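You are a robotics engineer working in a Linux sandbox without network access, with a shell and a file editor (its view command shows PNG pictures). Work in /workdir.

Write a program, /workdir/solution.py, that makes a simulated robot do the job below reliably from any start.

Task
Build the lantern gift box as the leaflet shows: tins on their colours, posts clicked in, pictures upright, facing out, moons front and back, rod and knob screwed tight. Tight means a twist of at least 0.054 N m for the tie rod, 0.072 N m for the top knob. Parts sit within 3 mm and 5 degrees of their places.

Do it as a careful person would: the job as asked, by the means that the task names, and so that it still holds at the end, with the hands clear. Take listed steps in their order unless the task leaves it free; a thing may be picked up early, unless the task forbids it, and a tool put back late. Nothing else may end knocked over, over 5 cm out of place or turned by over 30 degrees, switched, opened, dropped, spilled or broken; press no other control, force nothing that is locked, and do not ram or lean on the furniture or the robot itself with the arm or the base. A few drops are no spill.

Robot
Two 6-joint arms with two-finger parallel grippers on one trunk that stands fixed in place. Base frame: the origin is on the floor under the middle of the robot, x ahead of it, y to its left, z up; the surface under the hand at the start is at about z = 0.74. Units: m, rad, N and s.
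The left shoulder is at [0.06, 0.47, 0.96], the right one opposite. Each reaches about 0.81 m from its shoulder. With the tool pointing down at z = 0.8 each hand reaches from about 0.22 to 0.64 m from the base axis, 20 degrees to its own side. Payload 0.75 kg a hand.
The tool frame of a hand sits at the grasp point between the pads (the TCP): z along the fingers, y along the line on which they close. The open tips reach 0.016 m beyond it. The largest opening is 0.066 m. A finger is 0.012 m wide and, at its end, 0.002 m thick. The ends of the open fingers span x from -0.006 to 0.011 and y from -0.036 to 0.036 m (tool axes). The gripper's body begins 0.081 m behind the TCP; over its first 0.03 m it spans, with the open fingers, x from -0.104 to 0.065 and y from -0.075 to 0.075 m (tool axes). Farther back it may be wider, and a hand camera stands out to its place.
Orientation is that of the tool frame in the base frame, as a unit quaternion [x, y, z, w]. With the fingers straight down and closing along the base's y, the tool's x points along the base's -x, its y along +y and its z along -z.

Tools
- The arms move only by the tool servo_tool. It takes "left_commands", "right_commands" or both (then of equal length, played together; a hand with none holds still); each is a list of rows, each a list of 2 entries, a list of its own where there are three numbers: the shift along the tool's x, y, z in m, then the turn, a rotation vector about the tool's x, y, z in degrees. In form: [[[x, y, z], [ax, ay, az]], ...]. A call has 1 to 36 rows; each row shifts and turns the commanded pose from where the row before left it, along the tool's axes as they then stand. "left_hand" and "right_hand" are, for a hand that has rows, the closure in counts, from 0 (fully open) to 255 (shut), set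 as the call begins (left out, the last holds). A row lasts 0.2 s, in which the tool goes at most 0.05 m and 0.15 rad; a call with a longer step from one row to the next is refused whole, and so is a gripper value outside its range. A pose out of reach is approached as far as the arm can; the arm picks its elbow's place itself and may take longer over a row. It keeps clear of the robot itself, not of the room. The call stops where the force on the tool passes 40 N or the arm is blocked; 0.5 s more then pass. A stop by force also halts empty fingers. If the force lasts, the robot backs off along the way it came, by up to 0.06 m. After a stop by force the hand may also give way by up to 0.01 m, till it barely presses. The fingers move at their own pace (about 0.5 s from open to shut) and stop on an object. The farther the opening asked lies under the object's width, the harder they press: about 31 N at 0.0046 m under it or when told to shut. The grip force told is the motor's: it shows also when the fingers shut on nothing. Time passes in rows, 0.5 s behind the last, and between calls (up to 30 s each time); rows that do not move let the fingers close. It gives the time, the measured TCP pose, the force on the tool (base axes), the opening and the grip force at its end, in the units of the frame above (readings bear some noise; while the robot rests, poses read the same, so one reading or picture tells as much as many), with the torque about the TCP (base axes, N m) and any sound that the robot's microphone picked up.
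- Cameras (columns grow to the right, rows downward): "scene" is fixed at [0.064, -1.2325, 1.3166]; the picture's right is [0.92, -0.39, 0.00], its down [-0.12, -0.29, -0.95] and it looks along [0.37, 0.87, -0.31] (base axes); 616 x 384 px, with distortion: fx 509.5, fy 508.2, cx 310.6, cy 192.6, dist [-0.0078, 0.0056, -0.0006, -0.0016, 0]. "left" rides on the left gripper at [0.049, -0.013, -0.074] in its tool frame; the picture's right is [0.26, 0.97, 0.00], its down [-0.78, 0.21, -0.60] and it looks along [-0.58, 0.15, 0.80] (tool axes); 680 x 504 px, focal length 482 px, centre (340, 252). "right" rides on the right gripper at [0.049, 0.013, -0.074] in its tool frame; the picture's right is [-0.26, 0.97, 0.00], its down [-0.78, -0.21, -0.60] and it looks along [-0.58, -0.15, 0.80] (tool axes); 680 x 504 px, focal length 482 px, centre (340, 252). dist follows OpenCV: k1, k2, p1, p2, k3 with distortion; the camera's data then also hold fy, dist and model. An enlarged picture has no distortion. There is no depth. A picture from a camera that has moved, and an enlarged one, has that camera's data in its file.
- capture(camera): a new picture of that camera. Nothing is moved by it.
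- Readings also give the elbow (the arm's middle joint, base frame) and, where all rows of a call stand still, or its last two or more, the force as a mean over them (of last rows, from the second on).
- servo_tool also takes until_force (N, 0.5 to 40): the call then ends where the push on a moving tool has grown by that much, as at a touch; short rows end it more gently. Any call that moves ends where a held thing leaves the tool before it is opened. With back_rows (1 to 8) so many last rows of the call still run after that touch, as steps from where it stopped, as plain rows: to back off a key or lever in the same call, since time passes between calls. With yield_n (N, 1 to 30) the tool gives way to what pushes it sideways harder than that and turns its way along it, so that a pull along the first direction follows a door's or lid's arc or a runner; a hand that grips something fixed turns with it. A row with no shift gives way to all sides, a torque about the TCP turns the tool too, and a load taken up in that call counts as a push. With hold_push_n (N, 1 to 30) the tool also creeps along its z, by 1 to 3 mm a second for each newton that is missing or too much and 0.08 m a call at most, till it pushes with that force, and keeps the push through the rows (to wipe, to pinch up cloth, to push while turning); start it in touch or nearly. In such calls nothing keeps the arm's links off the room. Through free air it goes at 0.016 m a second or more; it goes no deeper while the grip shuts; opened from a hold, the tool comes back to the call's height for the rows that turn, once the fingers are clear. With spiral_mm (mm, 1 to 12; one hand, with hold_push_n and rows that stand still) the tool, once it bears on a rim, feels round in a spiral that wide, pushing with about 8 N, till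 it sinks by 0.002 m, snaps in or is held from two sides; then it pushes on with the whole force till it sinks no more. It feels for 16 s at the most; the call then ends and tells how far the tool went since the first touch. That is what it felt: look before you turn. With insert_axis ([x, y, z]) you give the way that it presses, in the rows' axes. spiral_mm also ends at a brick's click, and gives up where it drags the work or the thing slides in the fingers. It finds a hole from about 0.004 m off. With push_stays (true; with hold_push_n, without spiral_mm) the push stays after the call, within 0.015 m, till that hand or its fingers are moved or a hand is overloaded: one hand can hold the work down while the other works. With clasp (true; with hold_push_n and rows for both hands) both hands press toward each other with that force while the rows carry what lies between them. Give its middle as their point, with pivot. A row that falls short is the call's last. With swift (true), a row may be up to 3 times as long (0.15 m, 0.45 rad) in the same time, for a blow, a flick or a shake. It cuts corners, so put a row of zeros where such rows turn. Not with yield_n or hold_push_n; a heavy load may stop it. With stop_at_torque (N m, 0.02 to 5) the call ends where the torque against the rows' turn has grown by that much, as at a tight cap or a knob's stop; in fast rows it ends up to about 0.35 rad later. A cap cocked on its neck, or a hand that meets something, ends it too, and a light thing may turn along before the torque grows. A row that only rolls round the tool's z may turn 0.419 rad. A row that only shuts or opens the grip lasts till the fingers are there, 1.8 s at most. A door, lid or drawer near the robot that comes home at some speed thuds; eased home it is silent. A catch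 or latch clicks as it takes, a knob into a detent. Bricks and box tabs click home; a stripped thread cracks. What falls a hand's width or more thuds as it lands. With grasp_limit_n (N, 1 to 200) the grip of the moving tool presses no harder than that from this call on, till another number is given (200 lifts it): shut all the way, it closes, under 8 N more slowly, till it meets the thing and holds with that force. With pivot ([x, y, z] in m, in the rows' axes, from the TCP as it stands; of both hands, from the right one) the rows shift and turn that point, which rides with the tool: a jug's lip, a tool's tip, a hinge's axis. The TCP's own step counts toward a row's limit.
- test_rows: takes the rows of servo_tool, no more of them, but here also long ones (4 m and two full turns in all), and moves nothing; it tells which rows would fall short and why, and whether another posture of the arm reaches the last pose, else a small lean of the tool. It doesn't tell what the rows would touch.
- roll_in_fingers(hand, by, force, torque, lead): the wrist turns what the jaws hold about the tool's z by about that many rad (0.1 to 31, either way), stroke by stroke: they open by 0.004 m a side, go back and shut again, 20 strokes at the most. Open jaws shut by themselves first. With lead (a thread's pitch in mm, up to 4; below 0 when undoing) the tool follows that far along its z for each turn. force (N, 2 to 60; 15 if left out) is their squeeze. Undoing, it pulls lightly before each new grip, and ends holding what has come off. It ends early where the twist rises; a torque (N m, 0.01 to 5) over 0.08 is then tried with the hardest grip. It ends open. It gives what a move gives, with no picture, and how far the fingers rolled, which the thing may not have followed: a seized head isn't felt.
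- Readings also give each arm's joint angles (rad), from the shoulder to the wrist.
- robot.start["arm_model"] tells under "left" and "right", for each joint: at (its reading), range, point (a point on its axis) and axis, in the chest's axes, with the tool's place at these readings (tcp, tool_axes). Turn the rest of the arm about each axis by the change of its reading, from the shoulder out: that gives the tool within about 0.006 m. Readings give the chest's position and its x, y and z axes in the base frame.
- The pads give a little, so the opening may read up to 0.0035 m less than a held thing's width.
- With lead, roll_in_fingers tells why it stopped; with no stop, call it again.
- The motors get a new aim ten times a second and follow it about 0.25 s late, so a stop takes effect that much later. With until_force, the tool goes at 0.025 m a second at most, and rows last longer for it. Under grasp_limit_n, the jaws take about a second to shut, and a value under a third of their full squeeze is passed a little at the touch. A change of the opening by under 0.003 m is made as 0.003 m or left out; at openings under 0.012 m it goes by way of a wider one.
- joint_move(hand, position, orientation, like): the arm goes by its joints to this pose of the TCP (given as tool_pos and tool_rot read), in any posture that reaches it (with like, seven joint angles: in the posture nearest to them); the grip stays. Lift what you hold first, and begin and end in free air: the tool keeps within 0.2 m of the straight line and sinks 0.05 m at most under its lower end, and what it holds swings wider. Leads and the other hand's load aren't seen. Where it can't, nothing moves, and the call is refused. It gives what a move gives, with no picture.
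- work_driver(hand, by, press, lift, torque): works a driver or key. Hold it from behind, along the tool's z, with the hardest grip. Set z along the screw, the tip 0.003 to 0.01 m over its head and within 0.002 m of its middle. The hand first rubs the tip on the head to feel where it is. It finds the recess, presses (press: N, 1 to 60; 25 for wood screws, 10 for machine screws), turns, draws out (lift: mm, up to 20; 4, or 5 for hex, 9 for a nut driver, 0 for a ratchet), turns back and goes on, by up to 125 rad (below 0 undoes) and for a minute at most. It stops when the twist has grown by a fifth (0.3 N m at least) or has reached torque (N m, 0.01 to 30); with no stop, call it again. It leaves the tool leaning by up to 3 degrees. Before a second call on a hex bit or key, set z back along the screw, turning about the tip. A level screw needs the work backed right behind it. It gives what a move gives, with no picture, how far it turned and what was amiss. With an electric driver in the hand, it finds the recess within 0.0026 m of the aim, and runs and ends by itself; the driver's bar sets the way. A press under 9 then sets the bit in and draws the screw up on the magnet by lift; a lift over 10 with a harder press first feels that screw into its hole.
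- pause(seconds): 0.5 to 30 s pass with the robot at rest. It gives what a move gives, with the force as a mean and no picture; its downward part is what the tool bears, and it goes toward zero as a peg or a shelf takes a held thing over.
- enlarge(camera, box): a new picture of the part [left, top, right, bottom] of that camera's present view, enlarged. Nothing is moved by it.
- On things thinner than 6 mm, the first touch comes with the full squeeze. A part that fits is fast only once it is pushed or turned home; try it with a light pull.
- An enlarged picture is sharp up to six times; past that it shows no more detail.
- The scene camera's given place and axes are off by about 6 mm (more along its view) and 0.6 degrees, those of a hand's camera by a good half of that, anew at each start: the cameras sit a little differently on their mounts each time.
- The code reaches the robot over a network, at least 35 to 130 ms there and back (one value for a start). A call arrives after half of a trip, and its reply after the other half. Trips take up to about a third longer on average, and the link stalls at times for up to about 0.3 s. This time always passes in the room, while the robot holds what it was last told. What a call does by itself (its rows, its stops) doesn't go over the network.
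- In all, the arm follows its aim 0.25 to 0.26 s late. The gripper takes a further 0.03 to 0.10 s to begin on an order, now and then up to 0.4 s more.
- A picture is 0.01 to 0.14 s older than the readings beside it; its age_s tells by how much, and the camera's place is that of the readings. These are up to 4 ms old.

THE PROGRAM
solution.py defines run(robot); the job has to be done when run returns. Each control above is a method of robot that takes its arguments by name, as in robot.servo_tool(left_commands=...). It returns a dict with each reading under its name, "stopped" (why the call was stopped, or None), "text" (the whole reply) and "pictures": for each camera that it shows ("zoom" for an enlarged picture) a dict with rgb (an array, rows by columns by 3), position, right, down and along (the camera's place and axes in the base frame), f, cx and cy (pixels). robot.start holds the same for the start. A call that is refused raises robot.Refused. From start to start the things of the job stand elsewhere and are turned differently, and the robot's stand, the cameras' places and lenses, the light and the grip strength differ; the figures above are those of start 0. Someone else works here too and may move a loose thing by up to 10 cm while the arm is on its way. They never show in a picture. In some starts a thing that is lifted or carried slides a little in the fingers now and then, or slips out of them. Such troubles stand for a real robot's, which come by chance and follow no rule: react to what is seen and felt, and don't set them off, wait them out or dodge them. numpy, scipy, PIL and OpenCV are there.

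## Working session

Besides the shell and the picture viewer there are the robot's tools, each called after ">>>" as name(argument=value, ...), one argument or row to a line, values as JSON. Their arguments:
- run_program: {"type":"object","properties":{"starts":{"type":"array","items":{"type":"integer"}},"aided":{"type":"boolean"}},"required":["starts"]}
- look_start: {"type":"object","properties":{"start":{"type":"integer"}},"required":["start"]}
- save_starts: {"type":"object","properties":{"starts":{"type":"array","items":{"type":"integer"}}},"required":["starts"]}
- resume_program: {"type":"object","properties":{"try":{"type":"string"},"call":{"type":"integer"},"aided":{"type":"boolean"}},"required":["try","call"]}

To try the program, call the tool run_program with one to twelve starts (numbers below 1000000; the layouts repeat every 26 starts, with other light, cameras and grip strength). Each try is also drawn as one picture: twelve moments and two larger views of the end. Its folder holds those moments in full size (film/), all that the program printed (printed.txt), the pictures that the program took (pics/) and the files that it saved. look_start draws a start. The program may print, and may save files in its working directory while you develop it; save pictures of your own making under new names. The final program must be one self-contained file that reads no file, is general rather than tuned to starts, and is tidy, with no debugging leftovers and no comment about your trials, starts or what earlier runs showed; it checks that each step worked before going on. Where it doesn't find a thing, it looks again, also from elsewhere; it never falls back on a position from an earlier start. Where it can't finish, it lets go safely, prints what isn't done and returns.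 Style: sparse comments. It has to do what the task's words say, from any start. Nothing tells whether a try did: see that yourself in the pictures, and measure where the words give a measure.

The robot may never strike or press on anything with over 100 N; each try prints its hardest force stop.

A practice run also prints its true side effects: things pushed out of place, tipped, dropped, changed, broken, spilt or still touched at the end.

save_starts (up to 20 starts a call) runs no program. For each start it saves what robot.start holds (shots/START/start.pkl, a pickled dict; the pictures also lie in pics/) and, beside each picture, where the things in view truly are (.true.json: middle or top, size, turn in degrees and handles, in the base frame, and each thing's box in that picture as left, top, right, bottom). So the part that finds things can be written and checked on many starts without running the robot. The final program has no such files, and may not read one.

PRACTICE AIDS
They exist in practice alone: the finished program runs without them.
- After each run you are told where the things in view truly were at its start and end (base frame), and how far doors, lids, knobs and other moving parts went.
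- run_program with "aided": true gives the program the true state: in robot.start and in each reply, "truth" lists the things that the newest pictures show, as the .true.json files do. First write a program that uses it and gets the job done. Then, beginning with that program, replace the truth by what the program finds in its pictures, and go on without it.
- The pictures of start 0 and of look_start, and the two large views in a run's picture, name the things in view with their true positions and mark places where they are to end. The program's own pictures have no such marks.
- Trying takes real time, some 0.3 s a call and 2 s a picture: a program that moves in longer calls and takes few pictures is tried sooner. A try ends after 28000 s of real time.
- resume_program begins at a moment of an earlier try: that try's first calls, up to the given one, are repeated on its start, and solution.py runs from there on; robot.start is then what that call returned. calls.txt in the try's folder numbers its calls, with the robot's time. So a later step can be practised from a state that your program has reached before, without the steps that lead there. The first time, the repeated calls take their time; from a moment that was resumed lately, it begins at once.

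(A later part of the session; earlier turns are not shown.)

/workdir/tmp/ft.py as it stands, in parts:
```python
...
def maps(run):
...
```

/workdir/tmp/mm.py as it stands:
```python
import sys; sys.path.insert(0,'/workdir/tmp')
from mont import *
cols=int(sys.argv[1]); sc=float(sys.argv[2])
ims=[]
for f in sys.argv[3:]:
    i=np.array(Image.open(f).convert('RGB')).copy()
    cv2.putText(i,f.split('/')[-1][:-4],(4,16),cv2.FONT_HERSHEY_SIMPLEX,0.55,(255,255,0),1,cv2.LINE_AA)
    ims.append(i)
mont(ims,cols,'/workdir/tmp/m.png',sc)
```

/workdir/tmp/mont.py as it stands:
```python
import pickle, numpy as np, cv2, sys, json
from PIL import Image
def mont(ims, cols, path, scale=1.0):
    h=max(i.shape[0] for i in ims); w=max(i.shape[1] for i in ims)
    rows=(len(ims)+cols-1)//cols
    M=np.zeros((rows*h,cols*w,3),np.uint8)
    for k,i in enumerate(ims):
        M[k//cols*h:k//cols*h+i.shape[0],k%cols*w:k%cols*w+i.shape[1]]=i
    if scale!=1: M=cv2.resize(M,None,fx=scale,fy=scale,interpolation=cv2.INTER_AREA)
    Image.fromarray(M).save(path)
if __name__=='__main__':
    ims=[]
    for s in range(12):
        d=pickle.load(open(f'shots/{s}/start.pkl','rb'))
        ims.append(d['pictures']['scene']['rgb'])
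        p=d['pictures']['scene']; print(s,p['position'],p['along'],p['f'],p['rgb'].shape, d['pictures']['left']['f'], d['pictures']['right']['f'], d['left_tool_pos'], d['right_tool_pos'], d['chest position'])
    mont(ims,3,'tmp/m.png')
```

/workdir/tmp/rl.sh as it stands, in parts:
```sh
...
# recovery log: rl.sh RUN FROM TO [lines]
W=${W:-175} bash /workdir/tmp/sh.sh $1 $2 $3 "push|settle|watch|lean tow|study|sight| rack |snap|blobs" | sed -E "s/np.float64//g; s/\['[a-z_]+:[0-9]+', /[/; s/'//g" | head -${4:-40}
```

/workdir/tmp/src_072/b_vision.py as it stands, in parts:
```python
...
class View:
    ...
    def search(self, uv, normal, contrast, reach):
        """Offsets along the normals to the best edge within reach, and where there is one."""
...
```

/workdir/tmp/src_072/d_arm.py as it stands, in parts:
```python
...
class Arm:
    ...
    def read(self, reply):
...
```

```bash
cd /workdir; python - <<'EOF'
import re,glob,numpy as np
rows={'12':[], '19':[]}
for f in sorted(glob.glob('runs/0[5-7]?_start*/log.txt')):
    out=[];cur=None
    for l in open(f):
        if 'STEP' in l:
            cur=[]; out.append((l.split('STEP')[1].split()[0],cur))
        m=re.search(r'turned ([\d.]+) (\S+) (\S+) \[(.*)\]',l)
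        if m and cur is not None: cur.append((float(m[1]),m[4].strip()))
    for n,c in out:
        if c and n in rows: rows[n].append((c[-1][0],f[5:-8],[(a,float(t)) for a,t in c if t]))
for n in rows:
    R=sorted(rows[n]); print(n,len(R),np.percentile([r[0] for r in R],[0,5,25,50,75,95,100]))
    for r in R[:7]: print('  ',r[0],r[1],[t for _,t in r[2]])
    pre=[t for r in R for a,t in r[2] if a<(36.8 if n=='12' else 40)]
    print('  pre',len(pre),np.mean(pre).round(3),np.std(pre).round(3),np.sort(pre)[-12:])
    for lo in np.arange(35,46,0.45):
        v=[t for r in R for a,t in r[2] if lo<=a<lo+0.45]
        if v: print('     ',round(lo,2),len(v),np.percentile(v,[10,50,90]).round(2))
EOF
```

```text
12 105 [37.66  38.09  38.52  38.54  39.41  40.738 45.16 ]
   37.66 066_start104 [0.04, 0.02, 0.06, 0.08, 0.05, 0.08]
   38.07 053_start105 [0.0, -0.04, 0.01, -0.01, 0.0, 0.09, 0.16]
   38.07 053_start108 [-0.01, 0.0, -0.01, -0.01, -0.01, 0.1, 0.14]
   38.08 050_start77 [0.01, 0.01, 0.07, -0.02, 0.05, 0.09, 0.09]
   38.08 051_start80 [0.05, 0.05, 0.02, 0.03, 0.02, 0.08, 0.1]
   38.09 051_start86 [0.03, 0.01, 0.04, 0.05, 0.01, 0.08, 0.12]
   38.09 066_start109 [0.0, 0.04, 0.02, 0.04, 0.03, 0.1, 0.15]
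  pre 420 0.009 0.023 [0.05 0.05 0.05 0.05 0.06 0.06 0.06 0.06 0.06 0.07 0.07 0.08]
      35.0 103 [-0.02  0.01  0.04]
      35.45 107 [-0.02  0.01  0.04]
      35.9 105 [-0.02  0.01  0.04]
      36.35 105 [-0.02  0.01  0.04]
      36.8 105 [-0.02  0.01  0.03]
      37.25 105 [0.02 0.06 0.11]
      37.7 104 [0.02 0.09 0.15]
      38.15 91 [0.03 0.09 0.14]
      38.6 48 [0.02 0.07 0.12]
      39.05 28 [-0.01  0.04  0.1 ]
      39.5 21 [0.02 0.07 0.11]
      39.95 16 [0.03 0.06 0.1 ]
      40.4 9 [0.03 0.1  0.11]
      40.85 5 [0.01 0.04 0.05]
      41.3 3 [-0.01  0.    0.02]
      41.75 3 [0.01 0.04 0.1 ]
      42.2 3 [0.08 0.1  0.12]
      42.65 2 [0.06 0.1  0.14]
      43.1 1 [0. 0. 0.]
      43.55 1 [-0.02 -0.02 -0.02]
      44.0 1 [0.05 0.05 0.05]
      44.45 1 [0.08 0.08 0.08]
      44.9 1 [0.11 0.11 0.11]
19 67 [41.2   42.063 42.525 42.98  43.42  44.29  48.65 ]
   41.2 072_start162 [0.01, 0.05, 0.11, -0.02, 0.11]
   41.62 068_start138 [0.01, 0.17, 0.01, 0.08, 0.05, 0.19]
   41.65 072_start157 [-0.03, -0.02, 0.0, -0.01, 0.12, 0.13]
   42.06 053_start106 [-0.03, 0.01, -0.02, 0.0, 0.11, 0.05, 0.14]
   42.07 056_start115 [0.02, 0.0, 0.0, -0.01, 0.0, 0.1, 0.18]
   42.07 072_start156 [-0.01, 0.02, 0.02, 0.02, 0.04, 0.19, 0.11]
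   42.07 072_start160 [0.02, 0.04, 0.05, 0.02, 0.0, 0.12, 0.12]
  pre 134 0.008 0.028 [0.04 0.04 0.04 0.04 0.04 0.05 0.05 0.05 0.07 0.07 0.07 0.17]
      39.05 67 [-0.03  0.    0.03]
      39.5 67 [-0.02  0.01  0.04]
      39.95 67 [-0.02  0.01  0.05]
      40.4 67 [-0.02  0.02  0.09]
      40.85 67 [-0.01  0.03  0.11]
      41.3 66 [-0.01  0.04  0.14]
      41.75 64 [-0.01  0.07  0.14]
      42.2 55 [0.   0.07 0.16]
      42.65 44 [0.01 0.11 0.16]
      43.1 32 [0.04 0.13 0.19]
      43.55 13 [0.1  0.14 0.19]
      44.0 6 [0.09 0.12 0.19]
      44.45 2 [0.11 0.13 0.15]
      44.9 1 [0.14 0.14 0.14]
      45.35 1 [0.18 0.18 0.18]
      45.8 1 [0.13 0.13 0.13]
```

```bash
cd /workdir; for r in 050 051 053 056 066 068 069 071 072; do n=$(ls -d runs/${r}_start* 2>/dev/null | wc -l); echo "run $r ($n)"; grep -HE "RETRY .* slipped from" runs/${r}_start*/log.txt | sed -E "s/runs\/[0-9]+_start//; s/\/log.txt//; s/:[0-9]+'/'/g" | cut -c1-150; done
```

```text
run 050 (12)
70:[553] RETRY the panel slipped from the fingers ['place_panel', 'regrip', 'travel', 'follow', 'send', 'call']
run 051 (12)
run 053 (12)
run 056 (12)
120:[93] RETRY the tin slipped from the fingers ['place_tin', 'hold', 'take', 'lift', 'follow', 'send', 'call']
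121:[603] RETRY the panel slipped from the fingers ['place_panel', 'regrip', 'travel', 'follow', 'send', 'call']
125:[198] RETRY the tin slipped from the fingers ['place_tin', 'hold', 'take', 'lift', 'follow', 'send', 'call']
126:[841] RETRY the knob slipped from the fingers ['place_knob', 'hold', 'take', 'lift', 'follow', 'send', 'call']
run 066 (12)
101:[122] RETRY the tin slipped from the fingers ['place_tin', 'lead_in', 'travel', 'follow', 'follow', 'send', 'call', 'call']
104:[276] RETRY the tin slipped from the fingers ['place_tin', 'lead_in', 'travel', 'follow', 'follow', 'send', 'call', 'call']
107:[151] RETRY the tin slipped from the fingers ['place_tin', 'hold', 'stand', 'turn_up', 'take', 'back_off', 'follow', 'follow', 'send', 'call', 'ca
107:[193] RETRY the tin slipped from the fingers ['place_tin', 'hold', 'take', 'lift', 'follow', 'follow', 'send', 'call', 'call']
run 068 (12)
129:[685] RETRY the small roof slipped from the fingers ['place_roof', 'travel', 'follow', 'send', 'call']
run 069 (6)
run 071 (12)
143:[771] RETRY the knob slipped from the fingers ['place_knob', 'stand_knob', 'take', 'lift', 'follow', 'follow', 'send', 'call', 'call']
149:[151] RETRY the tin slipped from the fingers ['place_tin', 'lead_in', 'travel', 'follow', 'follow', 'send', 'call', 'call']
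run 072 (12)
152:[738] RETRY the large roof slipped from the fingers ['place_roof', 'hold', 'take', 'lift', 'follow', 'send', 'call']
158:[120] RETRY the tin slipped from the fingers ['place_tin', 'lead_in', 'travel', 'follow', 'send', 'call']
159:[125] RETRY the tin slipped from the fingers ['place_tin', 'hold', 'take', 'lift', 'follow', 'send', 'call']
162:[748] RETRY the knob slipped from the fingers ['place_knob', 'stand_knob', 'take', 'lift', 'follow', 'send', 'call']
```

```bash
cd /workdir; cat src/b_vision.py | sed -n 1,260p
```

```text
# ---------------------------------------------------------------- edge models

# Colour contrasts: weights on R, G, B whose sum is higher inside an edge than outside.
ANY = np.zeros(3)
RED = np.array([0.7, -0.7, 0.0])
GOLD = np.array([0.0, 0.7, -0.7])
WARM = np.array([0.7, 0.0, -0.7])
BRIGHT = np.full(3, 0.58)
DARK = -BRIGHT
# Colours by hue, its tolerance and the least saturation.
HUES = {"red": (0, 11, 0.42), "orange": (22, 10, 0.45), "gold": (44, 13, 0.42), "green": (130, 25, 0.3),
        "purple": (275, 30, 0.22), "blue": (219, 18, 0.42)}


class Shape:
    """Convex solids that hide things, and the edges and colours that show in pictures (sizes in mm)."""

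    def __init__(self):
        self.solids, self.hulls, self.rows, self.lathes, self.marks, self.holes = [], [], [], [], [], []

    def bore(self, name, floors, top, radius, length=0.0):
        """Holes for parts of this name, which may be drawn out along y."""
        self.holes += [(name, np.array(floor) * MM, (top - floor[2]) * MM, radius * MM, length * MM) for floor in floors]
        return self

    def unsunk(self, P):
        """The points, those in or over a hole raised by its depth."""
        for _, floor, depth, radius, length in self.holes:
            x, y, _ = np.abs(P - floor).T
            P = P + np.outer(np.hypot(x, np.maximum(y - length / 2, 0)) < radius + 0.004, EZ * depth)
        return P

    def mark(self, colour, points, weight=1.0):
        """Points that show a colour or, with a negative weight, don't."""
        self.marks.append((colour, np.array(points, float) * MM, weight))
        return self

    def solid(self, points):
        points = np.asarray(points, float) * MM
        hull = ConvexHull(points)
        self.hulls.append(hull)
        planes = np.unique(hull.equations.round(7), axis=0)
        middle = (points.min(0) + points.max(0)) / 2
        self.solids.append((planes, middle, np.linalg.norm(points - middle, axis=1).max()))
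        return self

    def samples(self, P, tangent, inward, n1, n2, contrast):
        """An edge shows where just one of the faces n1 and n2 looks at the camera."""
        columns = [P * MM, unit(tangent), unit(inward), unit(n1), unit(n2), contrast]
        self.rows.append(np.hstack([np.broadcast_to(c, P.shape) for c in columns]))

    def line(self, a, b, inward, n1, n2=ANY, contrast=ANY):
        a, b = np.array(a, float), np.array(b, float)
        length = norm(b - a)
        trim = min(1.0, 0.2 * length) / length
        t = np.linspace(trim, 1 - trim, int(np.clip(length / 0.7, 4, 120)))[:, None]
        self.samples(a + t * (b - a), b - a, inward, n1, n2, contrast)

    def outline(self, corners, normal, contrast, hole=False):
        corners = np.array(corners, float)
        for a, b in zip(corners, np.roll(corners, -1, 0)):
            inward = np.cross(normal, b - a)
            inward *= np.sign(inward @ (corners.mean(0) - a)) * (-1 if hole else 1)
            self.line(a, b, inward, normal, contrast=contrast)

    def circle(self, centre, r, contrast, hole=False, normal=EZ, rim=False):
        t = np.linspace(0, 2 * np.pi, int(np.clip(8 * r, 24, 120)), endpoint=False)
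        out = np.c_[np.cos(t), np.sin(t), 0 * t]
        inward = -out - normal if rim else out if hole else -out
        self.samples(centre + r * out, np.cross(EZ, out), inward, normal, out if rim else ANY, contrast)

    def band(self, r, z0, z1):
        t = np.linspace(0, 2 * np.pi, 120, endpoint=False)
        out = np.c_[np.cos(t), np.sin(t), 0 * t]
        for z, inward in ((z0, EZ), (z1, -EZ)):
            self.samples(r * out + EZ * z, np.cross(EZ, out), inward, out, ANY, ANY)
        return self

    def box(self, lo, hi, contrast=None):
        self.solid(list(itertools.product(*zip(lo, hi))))
        if contrast is not None:
            for k, s, t in itertools.product(range(3), (0, 1), (0, 1)):
                i, j = (k + 1) % 3, (k + 2) % 3
                a, b = np.array(lo, float), np.array(hi, float)
                a[i] = b[i] = (lo, hi)[s][i]
                a[j] = b[j] = (lo, hi)[t][j]
                n1, n2 = np.eye(3)[i] * (2 * s - 1), np.eye(3)[j] * (2 * t - 1)
                self.line(a, b, -n1 - n2, n1, n2, contrast)
        return self

    def lathe(self, profile, contrast=None):
        """A convex body of revolution about z, given as (radius, height) pairs."""
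        t = np.arange(16) * np.pi / 8
        self.solid(np.vstack([np.c_[r * np.cos(t), r * np.sin(t), 0 * t + z] for r, z in profile]))
        if contrast is not None:
            self.lathes += [(np.array(a) * MM, np.array(b) * MM, contrast) for a, b in zip(profile, profile[1:])]
        return self

    def edges(self, eye):
        """Rows of point, tangent, inward direction and contrast for the edges that face the eye."""
        if len(self.rows) != 1:
            self.rows = [np.vstack(self.rows + [np.zeros((0, 18))])]
        E = self.rows[0]
        view = unit(eye - E[:, :3])
        d1, d2 = (E[:, 9:12] * view).sum(1), (E[:, 12:15] * view).sum(1)
        flat = ~E[:, 12:15].any(1)
        keep = np.where(flat, d1 > 0.12, (d1 > 0) != (d2 > 0))
        out = [np.c_[E[keep, :9], E[keep, 15:]]]
        for (r0, z0), (r1, z1), contrast in self.lathes:
            nr, nz = unit([z1 - z0, r0 - r1])
            c = (nr * r0 + nz * (z0 - eye[2])) / (nr * np.hypot(eye[0], eye[1]) + 1e-12)
            if abs(c) < 0.98:
                length = np.hypot(r1 - r0, z1 - z0) / MM
                trim = min(1.0 / length, 0.2)
                t = np.linspace(trim, 1 - trim, int(np.clip(length / 0.7, 4, 150)))[:, None]
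                for side in (-1, 1):
                    phi = np.arctan2(eye[1], eye[0]) + side * np.arccos(c)
                    radial = np.array([np.cos(phi), np.sin(phi), 0])
                    a, b = r0 * radial + z0 * EZ, r1 * radial + z1 * EZ
                    rest = np.r_[unit(b - a), -nr * radial - nz * EZ, contrast]
                    out.append(np.c_[a + t * (b - a), np.tile(rest, (len(t), 1))])
        return np.vstack(out)

    def skin(self):
        """Points all over the surface, some 8 mm apart."""
        points = []
        for hull in self.hulls:
            for a, b, c in hull.points[hull.simplices]:
                n = int(max(norm(a - b), norm(b - c), norm(c - a)) / 0.005) + 2
                u, v = (x.ravel() / (n - 1) for x in np.indices((n, n)))
                points.append((a + u[:, None] * (b - a) + v[:, None] * (c - a))[u + v < 1.001])
        points = np.vstack(points)
        thinned = points[np.unique(points // 0.008, axis=0, return_index=True)[1]]
        return np.vstack([thinned] + [hull.points[hull.vertices] for hull in self.hulls])

    def ball(self):
        points = np.vstack([hull.points for hull in self.hulls])
        middle = (points.min(0) + points.max(0)) / 2
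        return middle, np.linalg.norm(points - middle, axis=1).max()

    def core(self):
        """The middle of the first and largest solid."""
        return self.solids[0][1]

    def probes(self):
        """Points about the core, within its outline seen along x and just around it, and their weights."""
        _, y, z = np.ptp(self.hulls[0].points, axis=0) / 2
        inner = [(0, a * y, b * z) for a in (-0.6, 0, 0.6) for b in np.linspace(-0.88, 0.88, 7)]
        y, z, steps = y + 0.004 + min(0.35 * y, 0.007), z + 0.004 + min(0.35 * y, 0.007), np.linspace(-0.8, 0.8, 5)
        outer = [p for s in (-1, 1) for t in steps for p in ((0, s * y, t * z), (0, 0.7 * t * y, s * z))]
        return np.array(inner + outer), np.r_[np.full(len(inner), 0.62 / len(inner)), np.full(len(outer), -0.38 / len(outer))]

    def gap(self, P, limit):
        """A lower bound for the distance of the points from the solids, up to a limit."""
        for planes, middle, radius in self.solids:
            near = P[((P - middle) ** 2).sum(1) < (radius + max(limit, 0)) ** 2]
            if len(near):
                limit = min(limit, (near @ planes[:, :3].T + planes[:, 3]).max(1).min())
        return limit

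    def distances(self, P):
        return np.min([(P @ planes[:, :3].T + planes[:, 3]).max(1) for planes, _, _ in self.solids], 0)

    def hides(self, eye, P, margin):
        hidden = np.zeros(len(P), bool)
        D = P - eye
        length = np.linalg.norm(D, axis=1)
        D = D / length[:, None]
        for planes, middle, radius in self.solids:
            m = middle - eye
            along = np.clip(D @ m, 0, length)
            near = np.flatnonzero((m @ m - 2 * along * (D @ m) + along ** 2 < (radius + 0.004) ** 2) & ~hidden)
            if len(near):
                slope = D[near] @ planes[:, :3].T
                slope[np.abs(slope) < 1e-9] = 1e-9
                t = (margin - planes[:, :3] @ eye - planes[:, 3]) / slope
                enter = np.where(slope < 0, t, 0.003).max(1)
                leave = np.where(slope > 0, t, np.inf).min(1)
                hidden[near] = enter < np.minimum(leave, length[near] - max(6 * margin, 0))
        return hidden


class Body:
    """A pose, relative to a parent if it has one, and what is to be seen there."""

    def __init__(self, name, shape=None, T=None, parent=None):
        self.name, self.shape, self.parent = name, shape, parent
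        self.T = np.eye(4) if T is None else T

    @property
    def pose(self):
        return self.T if self.parent is None else self.parent.pose @ self.T

    @property
    def place(self):
        return self.pose[:3, 3]

    @property
    def middle(self):
        return apply(self.pose, self.shape.ball[0])

    def attach(self, parent):
        pose = self.pose
        self.parent, self.T = parent, rigid(pose if parent is None else inv(parent.pose) @ pose)

    def rides_on(self, other):
        return self is other or (self.parent is not None and self.parent.rides_on(other))


class Part(Body):
    """Something to build in. Once taken, it has a grip (the tool's pose on it) and a goal (its pose on the base)."""

    def __init__(self, name, shape, width, slot=None, rack=None):
        self.slot = None if slot is None else frame(np.array(slot) * MM)
        super().__init__(name, shape, self.slot, rack)
        self.width = width * MM
        self.grip = self.goal = self.origin = None
        self.fast, self.turned, self.drags = False, 0.0, []


class View:
    def __init__(self, picture, camera, blockers=()):
        self.camera, self.rgb, self.blockers = camera, picture["rgb"], blockers
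        self.image = cv2.GaussianBlur(self.rgb.astype(np.float32), (0, 0), 0.8)
        self.f, self.centre = picture["f"], np.array([picture["cx"], picture["cy"]]) - 0.5
        self.size = np.array(self.rgb.shape[1::-1])

    def project(self, P):
        C = apply(inv(self.camera.pose), P)
        return C[..., :2] / np.maximum(C[..., 2:], 1e-4) * self.f + self.centre

    def nearness(self, P):
        """How many times larger than usual these points, and the model's flaws, show."""
        return np.clip(0.24 / np.linalg.norm(P - self.camera.place, axis=-1), 1, 4)

    def inside(self, uv, margin=4):
        return ((uv > margin) & (uv < self.size - margin)).all(-1)

    def ray(self, uv):
        uv = np.asarray(uv, float)
        return np.concatenate([(uv - self.centre) / self.f, np.ones_like(uv[..., :1])], -1) @ self.camera.pose[:3, :3].T

    def onto(self, uv, z):
        d, eye = self.ray(uv), self.camera.place
        return eye + d * (z - eye[2]) / np.minimum(d[..., 2:], -1e-6)

    def sample(self, uv, image=None):
        uv = uv.astype(np.float32)
        return cv2.remap(self.image if image is None else image, uv[..., 0], uv[..., 1], cv2.INTER_LINEAR, borderMode=cv2.BORDER_REPLICATE)

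    def tints(self):
        hue, saturation, value = cv2.cvtColor(self.image / 255, cv2.COLOR_RGB2HSV).transpose(2, 0, 1)
        tints = {name: (np.abs(wrap(hue - h, 360)) < within) & (saturation > least) & (value > 0.12)
                 for name, (h, within, least) in HUES.items()}
        white = np.clip(np.log(value / np.median(value[value > 0.26]) + 1e-3) / 0.6, 0, 1) * (saturation < 0.42)
```

```bash
cd /workdir; grep -hE "RETRY" runs/0{50,51,53,56,66,68,69,71,72}_start*/log.txt | sed -E "s/^\[[0-9]+\] RETRY //; s/:[0-9]+'/'/g" | grep -v "on purpose" | sed -E "s/, 'follow'.*//" | sort | uniq -c | sort -rn | cut -c1-170 | head -70
```

```text
     61 a roof is nowhere to be seen ['recover', 'find_part', 'find_part', 'find_roofs']
     37 the panel doesn't show in the fingers ['place_panel', 'slot_panel', 'mind']
     18 the panel has slid in the fingers ['place_panel', 'slot_panel', 'mind']
     14 the tin isn't where it was ['recover', 'find_part', 'confirm']
     14 the panel isn't where it was ['recover', 'find_part', 'confirm']
     10 the knob isn't where it was ['place_knob', 'stand_knob', 'take', 'grasp', 'confirm']
     10 the base is out of reach ['place_base', 'slide', 'reach_for']
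      9 a roof is nowhere to be seen ['recover', 'find_part', 'find_roofs']
      8 the right arm met something ['place_roof', 'hold', 'take', 'grasp', 'settle']
      8 no way to take the knob ['place_knob', 'stand_knob', 'take', 'choose']
      8 a panel sticks in its grooves ['place_panel', 'slot_panel']
      7 the base isn't where it was ['survey_base', 'calibrate']
      7 no free way for the left arm ['place_rod', 'hold', 'regrip', 'travel']
      6 the tin has slid in the fingers ['place_tin', 'lead_in', 'mind']
      6 the rod has slid in the fingers ['place_rod', 'seek', 'mind']
      4 the tin slipped from the fingers ['place_tin', 'lead_in', 'travel'
      4 the tin slipped from the fingers ['place_tin', 'hold', 'take', 'lift'
      4 the post doesn't go in ['place_post', 'lead_in']
      4 the panel isn't in its place ['place_panel', 'slot_panel', 'release']
      4 the panel isn't between the fingers ['place_panel', 'pick_up_panel', 'tip_up']
      4 the base isn't where it was ['place_base', 'slide', 'confirm']
      4 no free way for the left arm ['place_tin', 'lead_in', 'travel']
      3 the small roof isn't between the fingers ['place_roof', 'hold', 'take', 'grasp']
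      3 the post isn't in its place ['place_post', 'release']
      3 the knob is nowhere to be seen ['recover', 'find_part', 'find_part', 'find_knob']
      2 the small roof isn't where it was ['place_roof', 'hold', 'take', 'grasp', 'confirm']
      2 the rod has slid in the fingers ['place_rod', 'mind']
      2 the post has slid in the fingers ['place_post', 'lead_in', 'mind']
      2 the panel slipped from the fingers ['place_panel', 'regrip', 'travel'
      2 the panel isn't where it was ['place_panel', 'take', 'grasp', 'confirm']
      2 the left arm met something ['place_tin', 'hold', 'stand', 'turn_up', 'put_down', 'settle']
      2 the left arm met something ['place_post', 'hold', 'stand', 'turn_up', 'take', 'grasp', 'settle']
      2 the large roof sticks on the rod ['place_roof']
      2 the knob slipped from the fingers ['place_knob', 'stand_knob', 'take', 'lift'
      2 no free way for the left arm ['place_tin', 'hold', 'regrip', 'travel']
      2 a tin doesn't sink into its well ['place_tin']
      1 the tin slipped from the fingers ['place_tin', 'hold', 'stand', 'turn_up', 'take', 'back_off'
      1 the tin isn't where it was ['place_tin', 'hold', 'take', 'grasp', 'confirm']
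      1 the small roof slipped from the fingers ['place_roof', 'travel'
      1 the small roof doesn't settle ['place_roof']
      1 the right hand finds no place to look from ['recover', 'find_part', 'find_part', 'find_knob', 'study_knob', 'look', 'viewpoint']
      1 the right arm can't reach there ['place_knob', 'stand_knob', 'move', 'line', 'solve']
      1 the post isn't where it was ['place_post', 'hold', 'take', 'grasp', 'confirm']
      1 the left arm met something on its way ['place_post', 'hold', 'take', 'grasp', 'travel']
      1 the left arm can't reach there ['place_post', 'release', 'move', 'line', 'solve']
      1 the large roof slipped from the fingers ['place_roof', 'hold', 'take', 'lift'
      1 the large roof isn't where it was ['place_roof', 'hold', 'take', 'grasp', 'confirm']
      1 the large roof has slid in the fingers ['place_roof', 'mind']
      1 the knob slipped from the fingers ['place_knob', 'hold', 'take', 'lift'
      1 the knob isn't where it was ['place_knob']
      1 the base isn't where it was ['place_base', 'calibrate']
      1 a panel doesn't find its grooves ['place_panel', 'slot_panel']
```

```bash
cd /workdir; cat src/b_vision.py | sed -n 260,501p; cat dev/e23.py dev/drop.py
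```

```text
        white = np.clip(np.log(value / np.median(value[value > 0.26]) + 1e-3) / 0.6, 0, 1) * (saturation < 0.42)
        tints.update(dark=value < 0.26, vivid=tints["orange"] | tints["green"] | tints["purple"],
                     white=white, painted=np.maximum(white, tints["blue"] | tints["gold"]))
        return {name: tint.astype(np.float32) for name, tint in tints.items()}

    def shows(self, colour, P):
        return self.sample(self.project(P)[None], self.tints[colour])[0]

    def unhidden(self, scene, height):
        """The pixels in which nothing known stands before this height."""
        rows, columns = np.mgrid[4:self.size[1]:8, 4:self.size[0]:8]
        free = self.clear(self.onto(np.c_[columns.ravel(), rows.ravel()], height), scene, margin=0.002)
        free = cv2.resize(free.reshape(rows.shape).astype(np.float32), tuple(self.size))
        free[[0, -1]] = free[:, [0, -1]] = 0
        return free

    def vote(self, colour, blur=2.5):
        return cv2.GaussianBlur(2 * self.tints[colour] - 1, (0, 0), blur)

    def scan(self, marks, scene, stances, places, height):
        """How well colour marks agree with the picture for each stance moved to each place; what is hidden doesn't count."""
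        free = self.unhidden(scene, height)
        score = np.zeros((len(stances), len(places)))
        for colour, P, weight in marks:
            vote = weight * free * self.vote(colour)
            for k, T in enumerate(stances):
                score[k] += self.sample(self.project(apply(T, P) + places[:, None]), vote).sum(1)
        return score / sum(abs(weight) * len(P) for _, P, weight in marks)

    def clear(self, P, scene, owner=None, margin=0.0008):
        """Which of these points lie in the picture with nothing before them."""
        free = self.inside(self.project(P))
        for body in [*self.blockers, *scene]:
            i = np.flatnonzero(free)
            if len(i) and body.shape is not None:
                back = inv(body.pose)
                free[i] = ~body.shape.hides(apply(back, self.camera.place), apply(back, P[i]),
                                            -0.00015 if body is owner else margin)
        return free

    def edges(self, body, scene, spacing=4.0):
        """The body's visible edges: points in its own frame, outward picture normals, contrasts."""
        pose = body.pose
        E = body.shape.edges(apply(inv(pose), self.camera.place))
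        P = apply(pose, E[:, :3])
        uv = self.project(P)
        tangent = unit(self.project(P + 1e-4 * E[:, 3:6] @ pose[:3, :3].T) - uv)
        normal = np.c_[-tangent[:, 1], tangent[:, 0]]
        inward = self.project(P + 1e-4 * E[:, 6:9] @ pose[:3, :3].T) - uv
        normal *= np.where((normal * inward).sum(1) > 0, -1, 1)[:, None]
        i = np.flatnonzero(self.inside(uv))
        cells = np.c_[uv[i] // spacing, np.round(normal[i] * 1.2)]
        i = i[np.unique(cells, axis=0, return_index=True)[1]] if len(i) else i
        i = i[self.clear(P[i], scene, body)]
        return E[i, :3], normal[i], E[i, 9:]

    def search(self, uv, normal, contrast, reach):
        """Offsets along the normals to the best edge within reach, and where there is one."""
        step = 0.5 if reach < 7 else 1.0
        t = np.arange(-np.ceil(reach) - 2, np.ceil(reach) + 2.01, step)
        line = uv[:, None] + t[None, :, None] * normal[:, None]
        side = normal[:, None, ::-1] * [-1, 1]
        profile = sum(self.sample(line + s * side) for s in (-1.6, 0, 1.6)) / 3
        k = int(1 / step)
        change, t = profile[:, :-2 * k] - profile[:, 2 * k:], t[k:-k]
        g = np.where(contrast.any(1)[:, None], (change * contrast[:, None]).sum(2), np.linalg.norm(change, axis=2))
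        peak = (g[:, 1:-1] >= g[:, :-2]) & (g[:, 1:-1] > g[:, 2:]) & (g[:, 1:-1] > 4.0)
        score = np.where(peak, np.sqrt(np.abs(g[:, 1:-1])) * np.exp(-0.5 * (t[1:-1] / reach) ** 2), 0)
        best, i = score.argmax(1) + 1, np.arange(len(uv))
        a, b, c = g[i, best - 1], g[i, best], g[i, best + 1]
        return t[best] + 0.5 * step * (a - c) / np.minimum(a - 2 * b + c, -1e-6), peak.any(1)

    def rate(self, bodies, scene, moves, blur):
        """How well the bodies' edges lie on the picture's after each of these moves in the room."""
        rows = [(apply(b.pose, P), n, c) for b in bodies for P, n, c in [self.edges(b, scene, 4.0)]]
        P, normal, contrast = (np.vstack(x)[::1 + sum(len(r[0]) for r in rows) // 400] for x in zip(*rows))
        if not len(P):
            return np.zeros(len(moves))
        uv = self.project(P @ moves[:, :3, :3].transpose(0, 2, 1) + moves[:, None, :3, 3])
        soft = cv2.GaussianBlur(self.image, (0, 0), blur)
        change = self.sample(uv - 1.3 * blur * normal, soft) - self.sample(uv + 1.3 * blur * normal, soft)
        g = np.where(contrast.any(1), np.maximum((change * contrast).sum(2), 0), 0.5 * np.linalg.norm(change, axis=2))
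        return (g / (g + 20)) @ balance(normal)

    def slide(self, bodies, scene, reach, rolls=(0.0,)):
        """The shift (px) and roll about the picture's middle that lay the bodies' edges best on the picture."""
        rows = [(self.project(apply(b.pose, P)), n, c) for b in bodies for P, n, c in [self.edges(b, scene, 6.0)]]
        uv, normal, contrast = (np.vstack(x) for x in zip(*rows))
        if len(uv) < 6:
            return np.zeros(2), 0.0
        k = max(2, int(np.ceil(reach / 24)))
        small = cv2.GaussianBlur(cv2.resize(self.image, None, fx=1 / k, fy=1 / k, interpolation=cv2.INTER_AREA), (0, 0), 0.9)
        r = int(np.ceil(reach / k))
        pad = r + 40
        gx, gy = (np.pad(cv2.Sobel(small, -1, *d) / 4, ((pad, pad), (pad, pad), (0, 0))) for d in ((1, 0), (0, 1)))
        pick = np.linspace(0, len(uv) - 1, min(len(uv), 350)).astype(int)
        offsets = np.arange(-r, r + 1)
        nearness = np.exp(-0.15 * (offsets[:, None] ** 2 + offsets ** 2) / r ** 2)
        best = (-np.inf, np.zeros(2), 0.0)
        for roll in rolls:
            turn = rot(EZ * roll)[:2, :2]
            at = np.round(((uv[pick] - self.centre) @ turn.T + self.centre + 0.5) / k - 0.5).astype(int) + pad
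            total = np.zeros_like(nearness)
            for (x, y), n, c in zip(at, normal[pick] @ turn.T, contrast[pick]):
                window = np.s_[y - r:y + r + 1, x - r:x + r + 1]
                change = -n[0] * gx[window] - n[1] * gy[window]
                if change.shape[:2] == total.shape:
                    g = np.maximum(change @ c, 0) if c.any() else 0.5 * np.linalg.norm(change, axis=2)
                    total += g / (g + 10)
            total *= nearness
            y, x = np.unravel_index(total.argmax(), total.shape)
            if total[y, x] > best[0]:
                best = (total[y, x], np.array([x - r, y - r], float) * k, roll)
        return best[1:]


class Loose:
    """How far a body may be off (mm and degrees along the axes of a pivot frame that rides on it)."""

    def __init__(self, body, shift, turn, pivot=None):
        self.body = body
        self.sigma = spread(shift, turn)
        self.pivot = np.eye(4) if pivot is None else pivot
        self.start = body.T @ self.pivot

    @property
    def offset(self):
        return untwist(inv(self.start) @ self.body.T @ self.pivot)

    def undo(self):
        self.body.T = rigid(self.start @ inv(self.pivot))

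    def guesses(self, views, targets, scene, shift, turn, steps=6, count=1):
        """The body's poses, of a grid around the present one, that suit the pictures best and lie well apart."""
        reach = spread(shift, turn)
        grid = np.array(list(itertools.product(*(np.linspace(-1, 1, 2 * steps + 1) if r else [0.0] for r in reach))))
        moves = np.tile(np.eye(4), (len(grid), 1, 1))
        moves[:, :3, 3] = (grid * reach)[:, :3]
        moves[:, :3, :3] = Rotation.from_rotvec((grid * reach)[:, 3:]).as_matrix()
        pivot = self.body.pose @ self.pivot
        score, poses = 1e-9, []
        for view in views:
            blur = np.clip(0.45 * reach[:3].max() / steps * view.f / norm(view.camera.place - pivot[:3, 3]), 1.2, 8)
            score = score + view.rate(targets, scene, pivot @ moves @ inv(pivot), blur)
        score = score * (1 - 0.08 * np.linalg.norm(grid, axis=1))
        for _ in range(count):
            poses.append(rigid(self.body.T @ self.pivot @ moves[score.argmax()] @ inv(self.pivot)))
            score[np.abs(grid - grid[score.argmax()]).max(1) < 2.5 / steps] = 0
        return poses

    def hunt(self, *arguments):
        self.body.T, = self.guesses(*arguments)


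def balance(normal):
    """Weights by which a few edge points of one direction count nearly as much as many of another."""
    direction = np.round(np.arctan2(*normal.T) / (np.pi / 4)).astype(int) % 8
    return 1 / (np.bincount(direction)[direction] + 8)


def best_fit(views, targets, loose, scene, starts, reaches=(8, 5, 3, 2), strict=0.35, possible=lambda: True):
    """Fits the first of the loose bodies from each of these poses and keeps the best; the first pose has the benefit of doubt."""
    fits = []
    for n, T in enumerate(starts):
        loose[0].start = T @ loose[0].pivot
        for x in loose:
            x.undo()
        fit = Fit(views, targets, loose, scene, reaches)
        fits.append((fit.worth(strict) + (0.3 if n == 0 else 0 if possible() else -np.inf), fit, [x.body.T for x in loose], loose[0].start))
    _, fit, poses, loose[0].start = max(fits, key=lambda fit: fit[0])
    for x, T in zip(loose, poses):
        x.body.T = T
    fit.fits = best_fit.fits = [round(float(f[0]), 1) for f in fits]  #dbg
    return fit


class Fit:
    """Moves the loose bodies and cameras till the targets' edges lie on those in the views."""

    def __init__(self, views, targets, loose, scene, reaches=(8, 5, 3, 2)):
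        self.loose, self.matches = loose, []
        weight = np.concatenate([1 / x.sigma for x in loose])
        self.information = np.diag(weight ** 2)
        for n, reach in enumerate(reaches):
            if n < 2 or n == len(reaches) - 1:
                found = [(v, b) + v.edges(b, scene) for v in views for b in targets]
            self.matches = []
            for view, body, P, normal, contrast in found:
                if len(P):
                    points = apply(body.pose, P)
                    uv, scale = view.project(points), view.nearness(points)
                    offset, ok = view.search(uv, normal * scale[:, None], contrast, reach)
                    goal = uv + (np.where(ok, offset, 1e4) * scale)[:, None] * normal
                    self.matches.append((view, body, P, normal, goal, scale))
            for share in (0.6, 0.35, 0.22, 0.18):
                self.improve(weight, reach * share)

    def improve(self, weight, slack):
        H = np.diag(weight ** 2)
        g = -weight ** 2 * np.concatenate([x.offset for x in self.loose])
        for view, body, P, normal, goal, scale in self.matches:
            P = apply(body.pose, P)
            miss = ((goal - view.project(P)) * normal).sum(1)
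            J = self.slope(view, body, P, normal)
            w = 1 / (1 + (miss / (slack * scale)) ** 2) ** 2 / (scale * max(1.0, 2 * slack)) ** 2
            H += J.T @ (J * w[:, None])
            g += J.T @ (w * miss)
        self.information = H
        for x, step in zip(self.loose, np.linalg.solve(H, g).reshape(-1, 6)):
            x.body.T = rigid(x.body.T @ x.pivot @ twist(step) @ inv(x.pivot))

    def slope(self, view, body, P, normal):
        camera = view.camera.pose
        C = apply(inv(camera), P)
        d = np.c_[normal, -(normal * C[:, :2]).sum(1) / C[:, 2]] * view.f / C[:, 2:]
        d, columns = d @ camera[:3, :3].T, []
        for x in self.loose:
            sign = body.rides_on(x.body) - view.camera.rides_on(x.body)
            T = x.body.pose @ x.pivot
            columns.append(sign * np.c_[d @ T[:3, :3], np.cross(P - T[:3, 3], d) @ T[:3, :3]])
        return np.hstack(columns)

    def hits(self, bodies=None, view=None):
        """For each body in each view, which of its edge points were found in place, and their normals."""
        return [(np.abs(((goal - v.project(apply(b.pose, P))) * normal).sum(1)) < 0.9 * scale, normal)
                for v, b, P, normal, goal, scale in self.matches if (bodies is None or b in bodies) and view in (None, v)]

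    def support(self, bodies=None, view=None):
        """How many edge points were found in place, and their share of those expected."""
        hits = np.concatenate([[]] + [hit for hit, _ in self.hits(bodies, view)])
        return int(hits.sum()), float(hits.sum() / max(len(hits), 1))

    def worth(self, strict):
        return sum(np.where(hit, 1, -strict) @ balance(normal) for hit, normal in self.hits())

    def covariance(self, body):
        i = 6 * [x.body for x in self.loose].index(body)
        return np.linalg.inv(self.information)[i:i + 6, i:i + 6]

    def undo(self):
        for x in self.loose:
            x.undo()
@guarded
def run(robot):
    job=Lantern(robot); steps=job.steps()
    while job.done<21:
        K=job.done; note('STEP',K,steps[K][0]); c=CALLS[0]; CAP[0]=c+(420 if K in(12,19) else 320)
        if 13<=K<=16 and RNG.random()<.2: DROP.update(kind=RNG.choice(['lift','way','late'],p=(.15,.55,.3)))
        if 17<=K<=19 and RNG.random()<(.55,.8,1)[K-17]: DROP.update(kind=RNG.choice(['lift','way'],p=(.1,.9)),share=RNG.uniform(.3,.95))
        armed=dict(DROP)
        try: trouble=job.persist(steps[K][1])
        except Enough: trouble='capped'
        DROP.clear(); CAP[0]=1e9
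        if armed or trouble: note('OUTCOME',steps[K][0],armed.get('kind'),trouble or 'ok',CALLS[0]-c)
        if trouble:
            print(steps[K][0],trouble); save(job,f'fail{K}'); break
        job.done+=1; save(job,f'step{job.done}')
    for arm in job.arms: job.let_go(arm)
DROP={}; RNG=np.random.default_rng()
_follow=Arm.follow
def follow(s,path,*a,**k):
    if s.load is not None and DROP:
        fr=[f.function for f in __import__('inspect').stack(0)[1:5]]
        kind,share=DROP['kind'],DROP.get('share')
        if kind=='late' and fr[0]=='travel': DROP['kind']='way'
        elif (kind=='lift' and fr[0]=='lift') or (kind in('way','end') and fr[0]=='travel'):
            DROP.clear(); n=len(path) if kind=='end' else max(1,int(len(path)*(share or RNG.uniform(.4 if kind=='lift' else .1,1))))
            _follow(s,path[:n],still=1)
            part,s.load=s.load,None; part.attach(None); note('DROP',part.name,kind,part.place)
            s.grip(part.width+.012); s.grip(0.0); s.aimed=None; s.rebase()
            raise Missing(part,'was dropped on purpose')
    return _follow(s,path,*a,**k)
Arm.follow=follow
def dropping(job,which,chance,last,cap=260,kinds=(.35,.6,.05)):
    steps=job.steps()
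    while job.done<last:
        K=job.done; note('STEP',K,steps[K][0]); c=CALLS[0]; CAP[0]=c+cap+100*(K in(12,19))
        if K in which and RNG.random()<chance: DROP.update(kind=RNG.choice(['lift','way','end'],p=kinds))
        if 13<=K<=16 and DROP.get('kind')=='way' and RNG.random()<.35: DROP['kind']='late'
        armed=dict(DROP)
        try: trouble=job.persist(steps[K][1])
        except Enough: trouble='capped'
        DROP.clear(); CAP[0]=1e9
        if armed or trouble: note('OUTCOME',steps[K][0],armed.get('kind'),trouble or 'ok',CALLS[0]-c)
        if trouble:
            print(steps[K][0],trouble)
            save(job,f'fail{K}')
            break
        job.done+=1; save(job,f'step{job.done}')
    for arm in job.arms: job.let_go(arm)
class Enough(BaseException): pass
CAP=[1e9]; _call=Arm.call
def call(s,*a,**k):
    if CALLS[0]>CAP[0]: CAP[0]=1e9; raise Enough()
    return _call(s,*a,**k)
Arm.call=call
_find_part=Kit.find_part
def find_part(s,part):
    _find_part(s,part); save(s,f'found{CALLS[0]}')
Kit.find_part=find_part
```

```bash
cd /workdir; grep -cE "RETRY the panel doesn't show" runs/0{50,51,53,56,66,68,69,71,72}_start*/log.txt | grep -v ":0"; echo; grep -cE "RETRY the knob isn't where" runs/0{50,51,53,56,66,68,69,71,72}_start*/log.txt | grep -v ":0"; echo; grep -cE "RETRY no free way" runs/0{50,51,53,56,66,68,69,71,72}_start*/log.txt | grep -v ":0"; grep -E "knob" runs/072_start160/log.txt | cut -c1-180 | head -24
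```

```text
runs/050_start57/log.txt:5
runs/050_start70/log.txt:6
runs/050_start72/log.txt:8
runs/050_start73/log.txt:11
runs/050_start75/log.txt:3
runs/050_start76/log.txt:1
runs/050_start77/log.txt:3

runs/051_start84/log.txt:8
runs/053_start107/log.txt:2
runs/072_start160/log.txt:1

runs/050_start57/log.txt:1
runs/050_start71/log.txt:1
runs/050_start74/log.txt:8
runs/050_start78/log.txt:1
runs/071_start139/log.txt:2
[704] STEP 19 the top knob
[709]    candidate knob 0.55 [ 0.5  -0.38  0.76] 180
[713]    candidate knob 0.99 [ 0.49 -0.39  0.74] 0
[713]    knob 134 0.7204301075268817 [ 0.49 -0.38  0.75] [ 0.69  0.73 -0.03] [134, 130, 123, 99, 74, 68, 66, 65, 62, 61, 61, 60, 57, 52, 50, 50, 50, 50, 49, 49, 48, 46, 44, 44, 44,
[713]    choose knob (22, 7.0, 26) pick z [-0.44 -0.46 -0.77] at [-7.09  0.   25.54]
[716]    confirm knob (0, 0.0) [ 0.03 -1.03 -1.09  0.    0.    0.  ]
[716] RETRY the knob isn't where it was ['place_knob:2671', 'stand_knob:2655', 'take:2088', 'grasp:2069', 'confirm:1668']
[723]    candidate knob 0.94 [ 0.42 -0.42  0.74] 0
[727]    candidate knob 0.99 [ 0.42 -0.43  0.74] 0
[727]    knob 140 0.7216494845360825 [ 0.42 -0.43  0.75] [ 0.87  0.49 -0.02] [140, 133, 124, 86, 62, 61, 60, 59, 58, 56, 55, 55, 54, 53, 50, 50, 49, 48, 48, 46, 46, 45, 44, 44, 43,
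[727]    choose knob (20, 7.0, 18) pick z [-0.55 -0.31 -0.77] at [-7.09  0.   25.54]
[730]    confirm knob (117, 0.8181818181818182) [ 0.25 -0.06  0.47  0.17 -0.06  0.  ]
[748]    candidate knob 1.0 [ 0.31 -0.27  0.74] 0
[748]    knob 151 0.825136612021858 [ 0.31 -0.27  0.76] [-0.01  0.    1.  ] [151, 72, 71, 71, 70, 69, 65, 65, 64, 62, 60, 60, 57, 57, 57, 56, 55, 54, 53, 53, 52, 51, 50, 50, 49, 49
[748]    choose knob (16, 7.0, 22) pick z [ 0.  0. -1.] at [ 0.  0. 28.]
[751]    confirm knob (104, 0.9629629629629629) [ 0.25  0.22 -0.6  -0.04  0.06  0.  ]
[761]    watch knob [(15, 0.28), (98, 0.8), (460, 0.75), (262, 0.91)] [4.0, 3.7, 3.4, 3.7, 3.4, 2.4] [ 0.57  0.02  0.17 -0.09 -1.53 -0.  ] [-0.75  0.91  0.21  0.17  0.19 -0.09]
[768]    watch knob [(29, 0.58), (104, 0.83), (413, 0.71), (176, 0.64)] [5.9, 5.6, 5.5, 5.6, 5.5, 1.7] [ 0.14 -0.07  0.13  0.1  -1.32 -0.  ] [-0.1  -0.48 -0.12  0.08  0.08  0.01]
[851]    seated knob (27, 0.46) [ 0.09  0.2   0.15 -0.15 -0.   -0.  ] [ 1.88 -0.23  0.31 -0.04 -0.07 -0.06]
```

```bash
cd /workdir; ls runs/071_start148/*roof.jpg | sed -n 9,14p; ls runs/071_start149/*roof.jpg | sed -n 7,12p;  ls runs/071_start141/*roof.jpg | sed -n 9,14p; python - <<'EOF'
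exec(open('/workdir/tmp/ft.py').read().split("if __name__")[0])
fs=[]
for run,lo,hi in (('071_start148',872,900),('071_start149',693,712),('071_start141',762,775),('071_start147',834,845),('071_start142',694,728),('071_start140',664,697)):
    P,R=maps(run); c=[k for k in P if lo<k<hi]; print(run,c)
    fs+= [P[k] for k in c if 'right' in P[k]][:2]
import subprocess; subprocess.run(['python','/workdir/tmp/mm.py','4','0.65']+fs)
EOF
```

```text
runs/071_start148/s0880_156_roof.jpg
runs/071_start148/s0880_157_roof.jpg
runs/071_start148/s0880_158_roof.jpg
runs/071_start148/s0880_159_roof.jpg
runs/071_start148/s0880_160_roof.jpg
runs/071_start148/s0880_161_roof.jpg
runs/071_start149/s0702_122_roof.jpg
runs/071_start149/s0702_123_roof.jpg
runs/071_start149/s0702_124_roof.jpg
runs/071_start149/s0702_125_roof.jpg
runs/071_start149/s0702_126_roof.jpg
runs/071_start149/s0702_127_roof.jpg
runs/071_start141/s0770_141_roof.jpg
runs/071_start141/s0770_142_roof.jpg
runs/071_start141/s0770_143_roof.jpg
runs/071_start141/s0770_144_roof.jpg
runs/071_start141/s0770_145_roof.jpg
runs/071_start141/s0770_146_roof.jpg
071_start148 [878, 880, 882, 884, 886, 888, 890, 892, 894, 896, 899]
071_start149 [700, 702, 704, 706, 708, 710]
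071_start141 [768, 770, 772, 774]
071_start147 [840, 842, 844]
071_start142 [701, 703, 705, 707, 709, 711, 713, 715, 717, 719, 721, 723, 726]
071_start140 [670, 672, 674, 676, 678, 680, 682, 684, 686, 688, 690, 692, 695]
```

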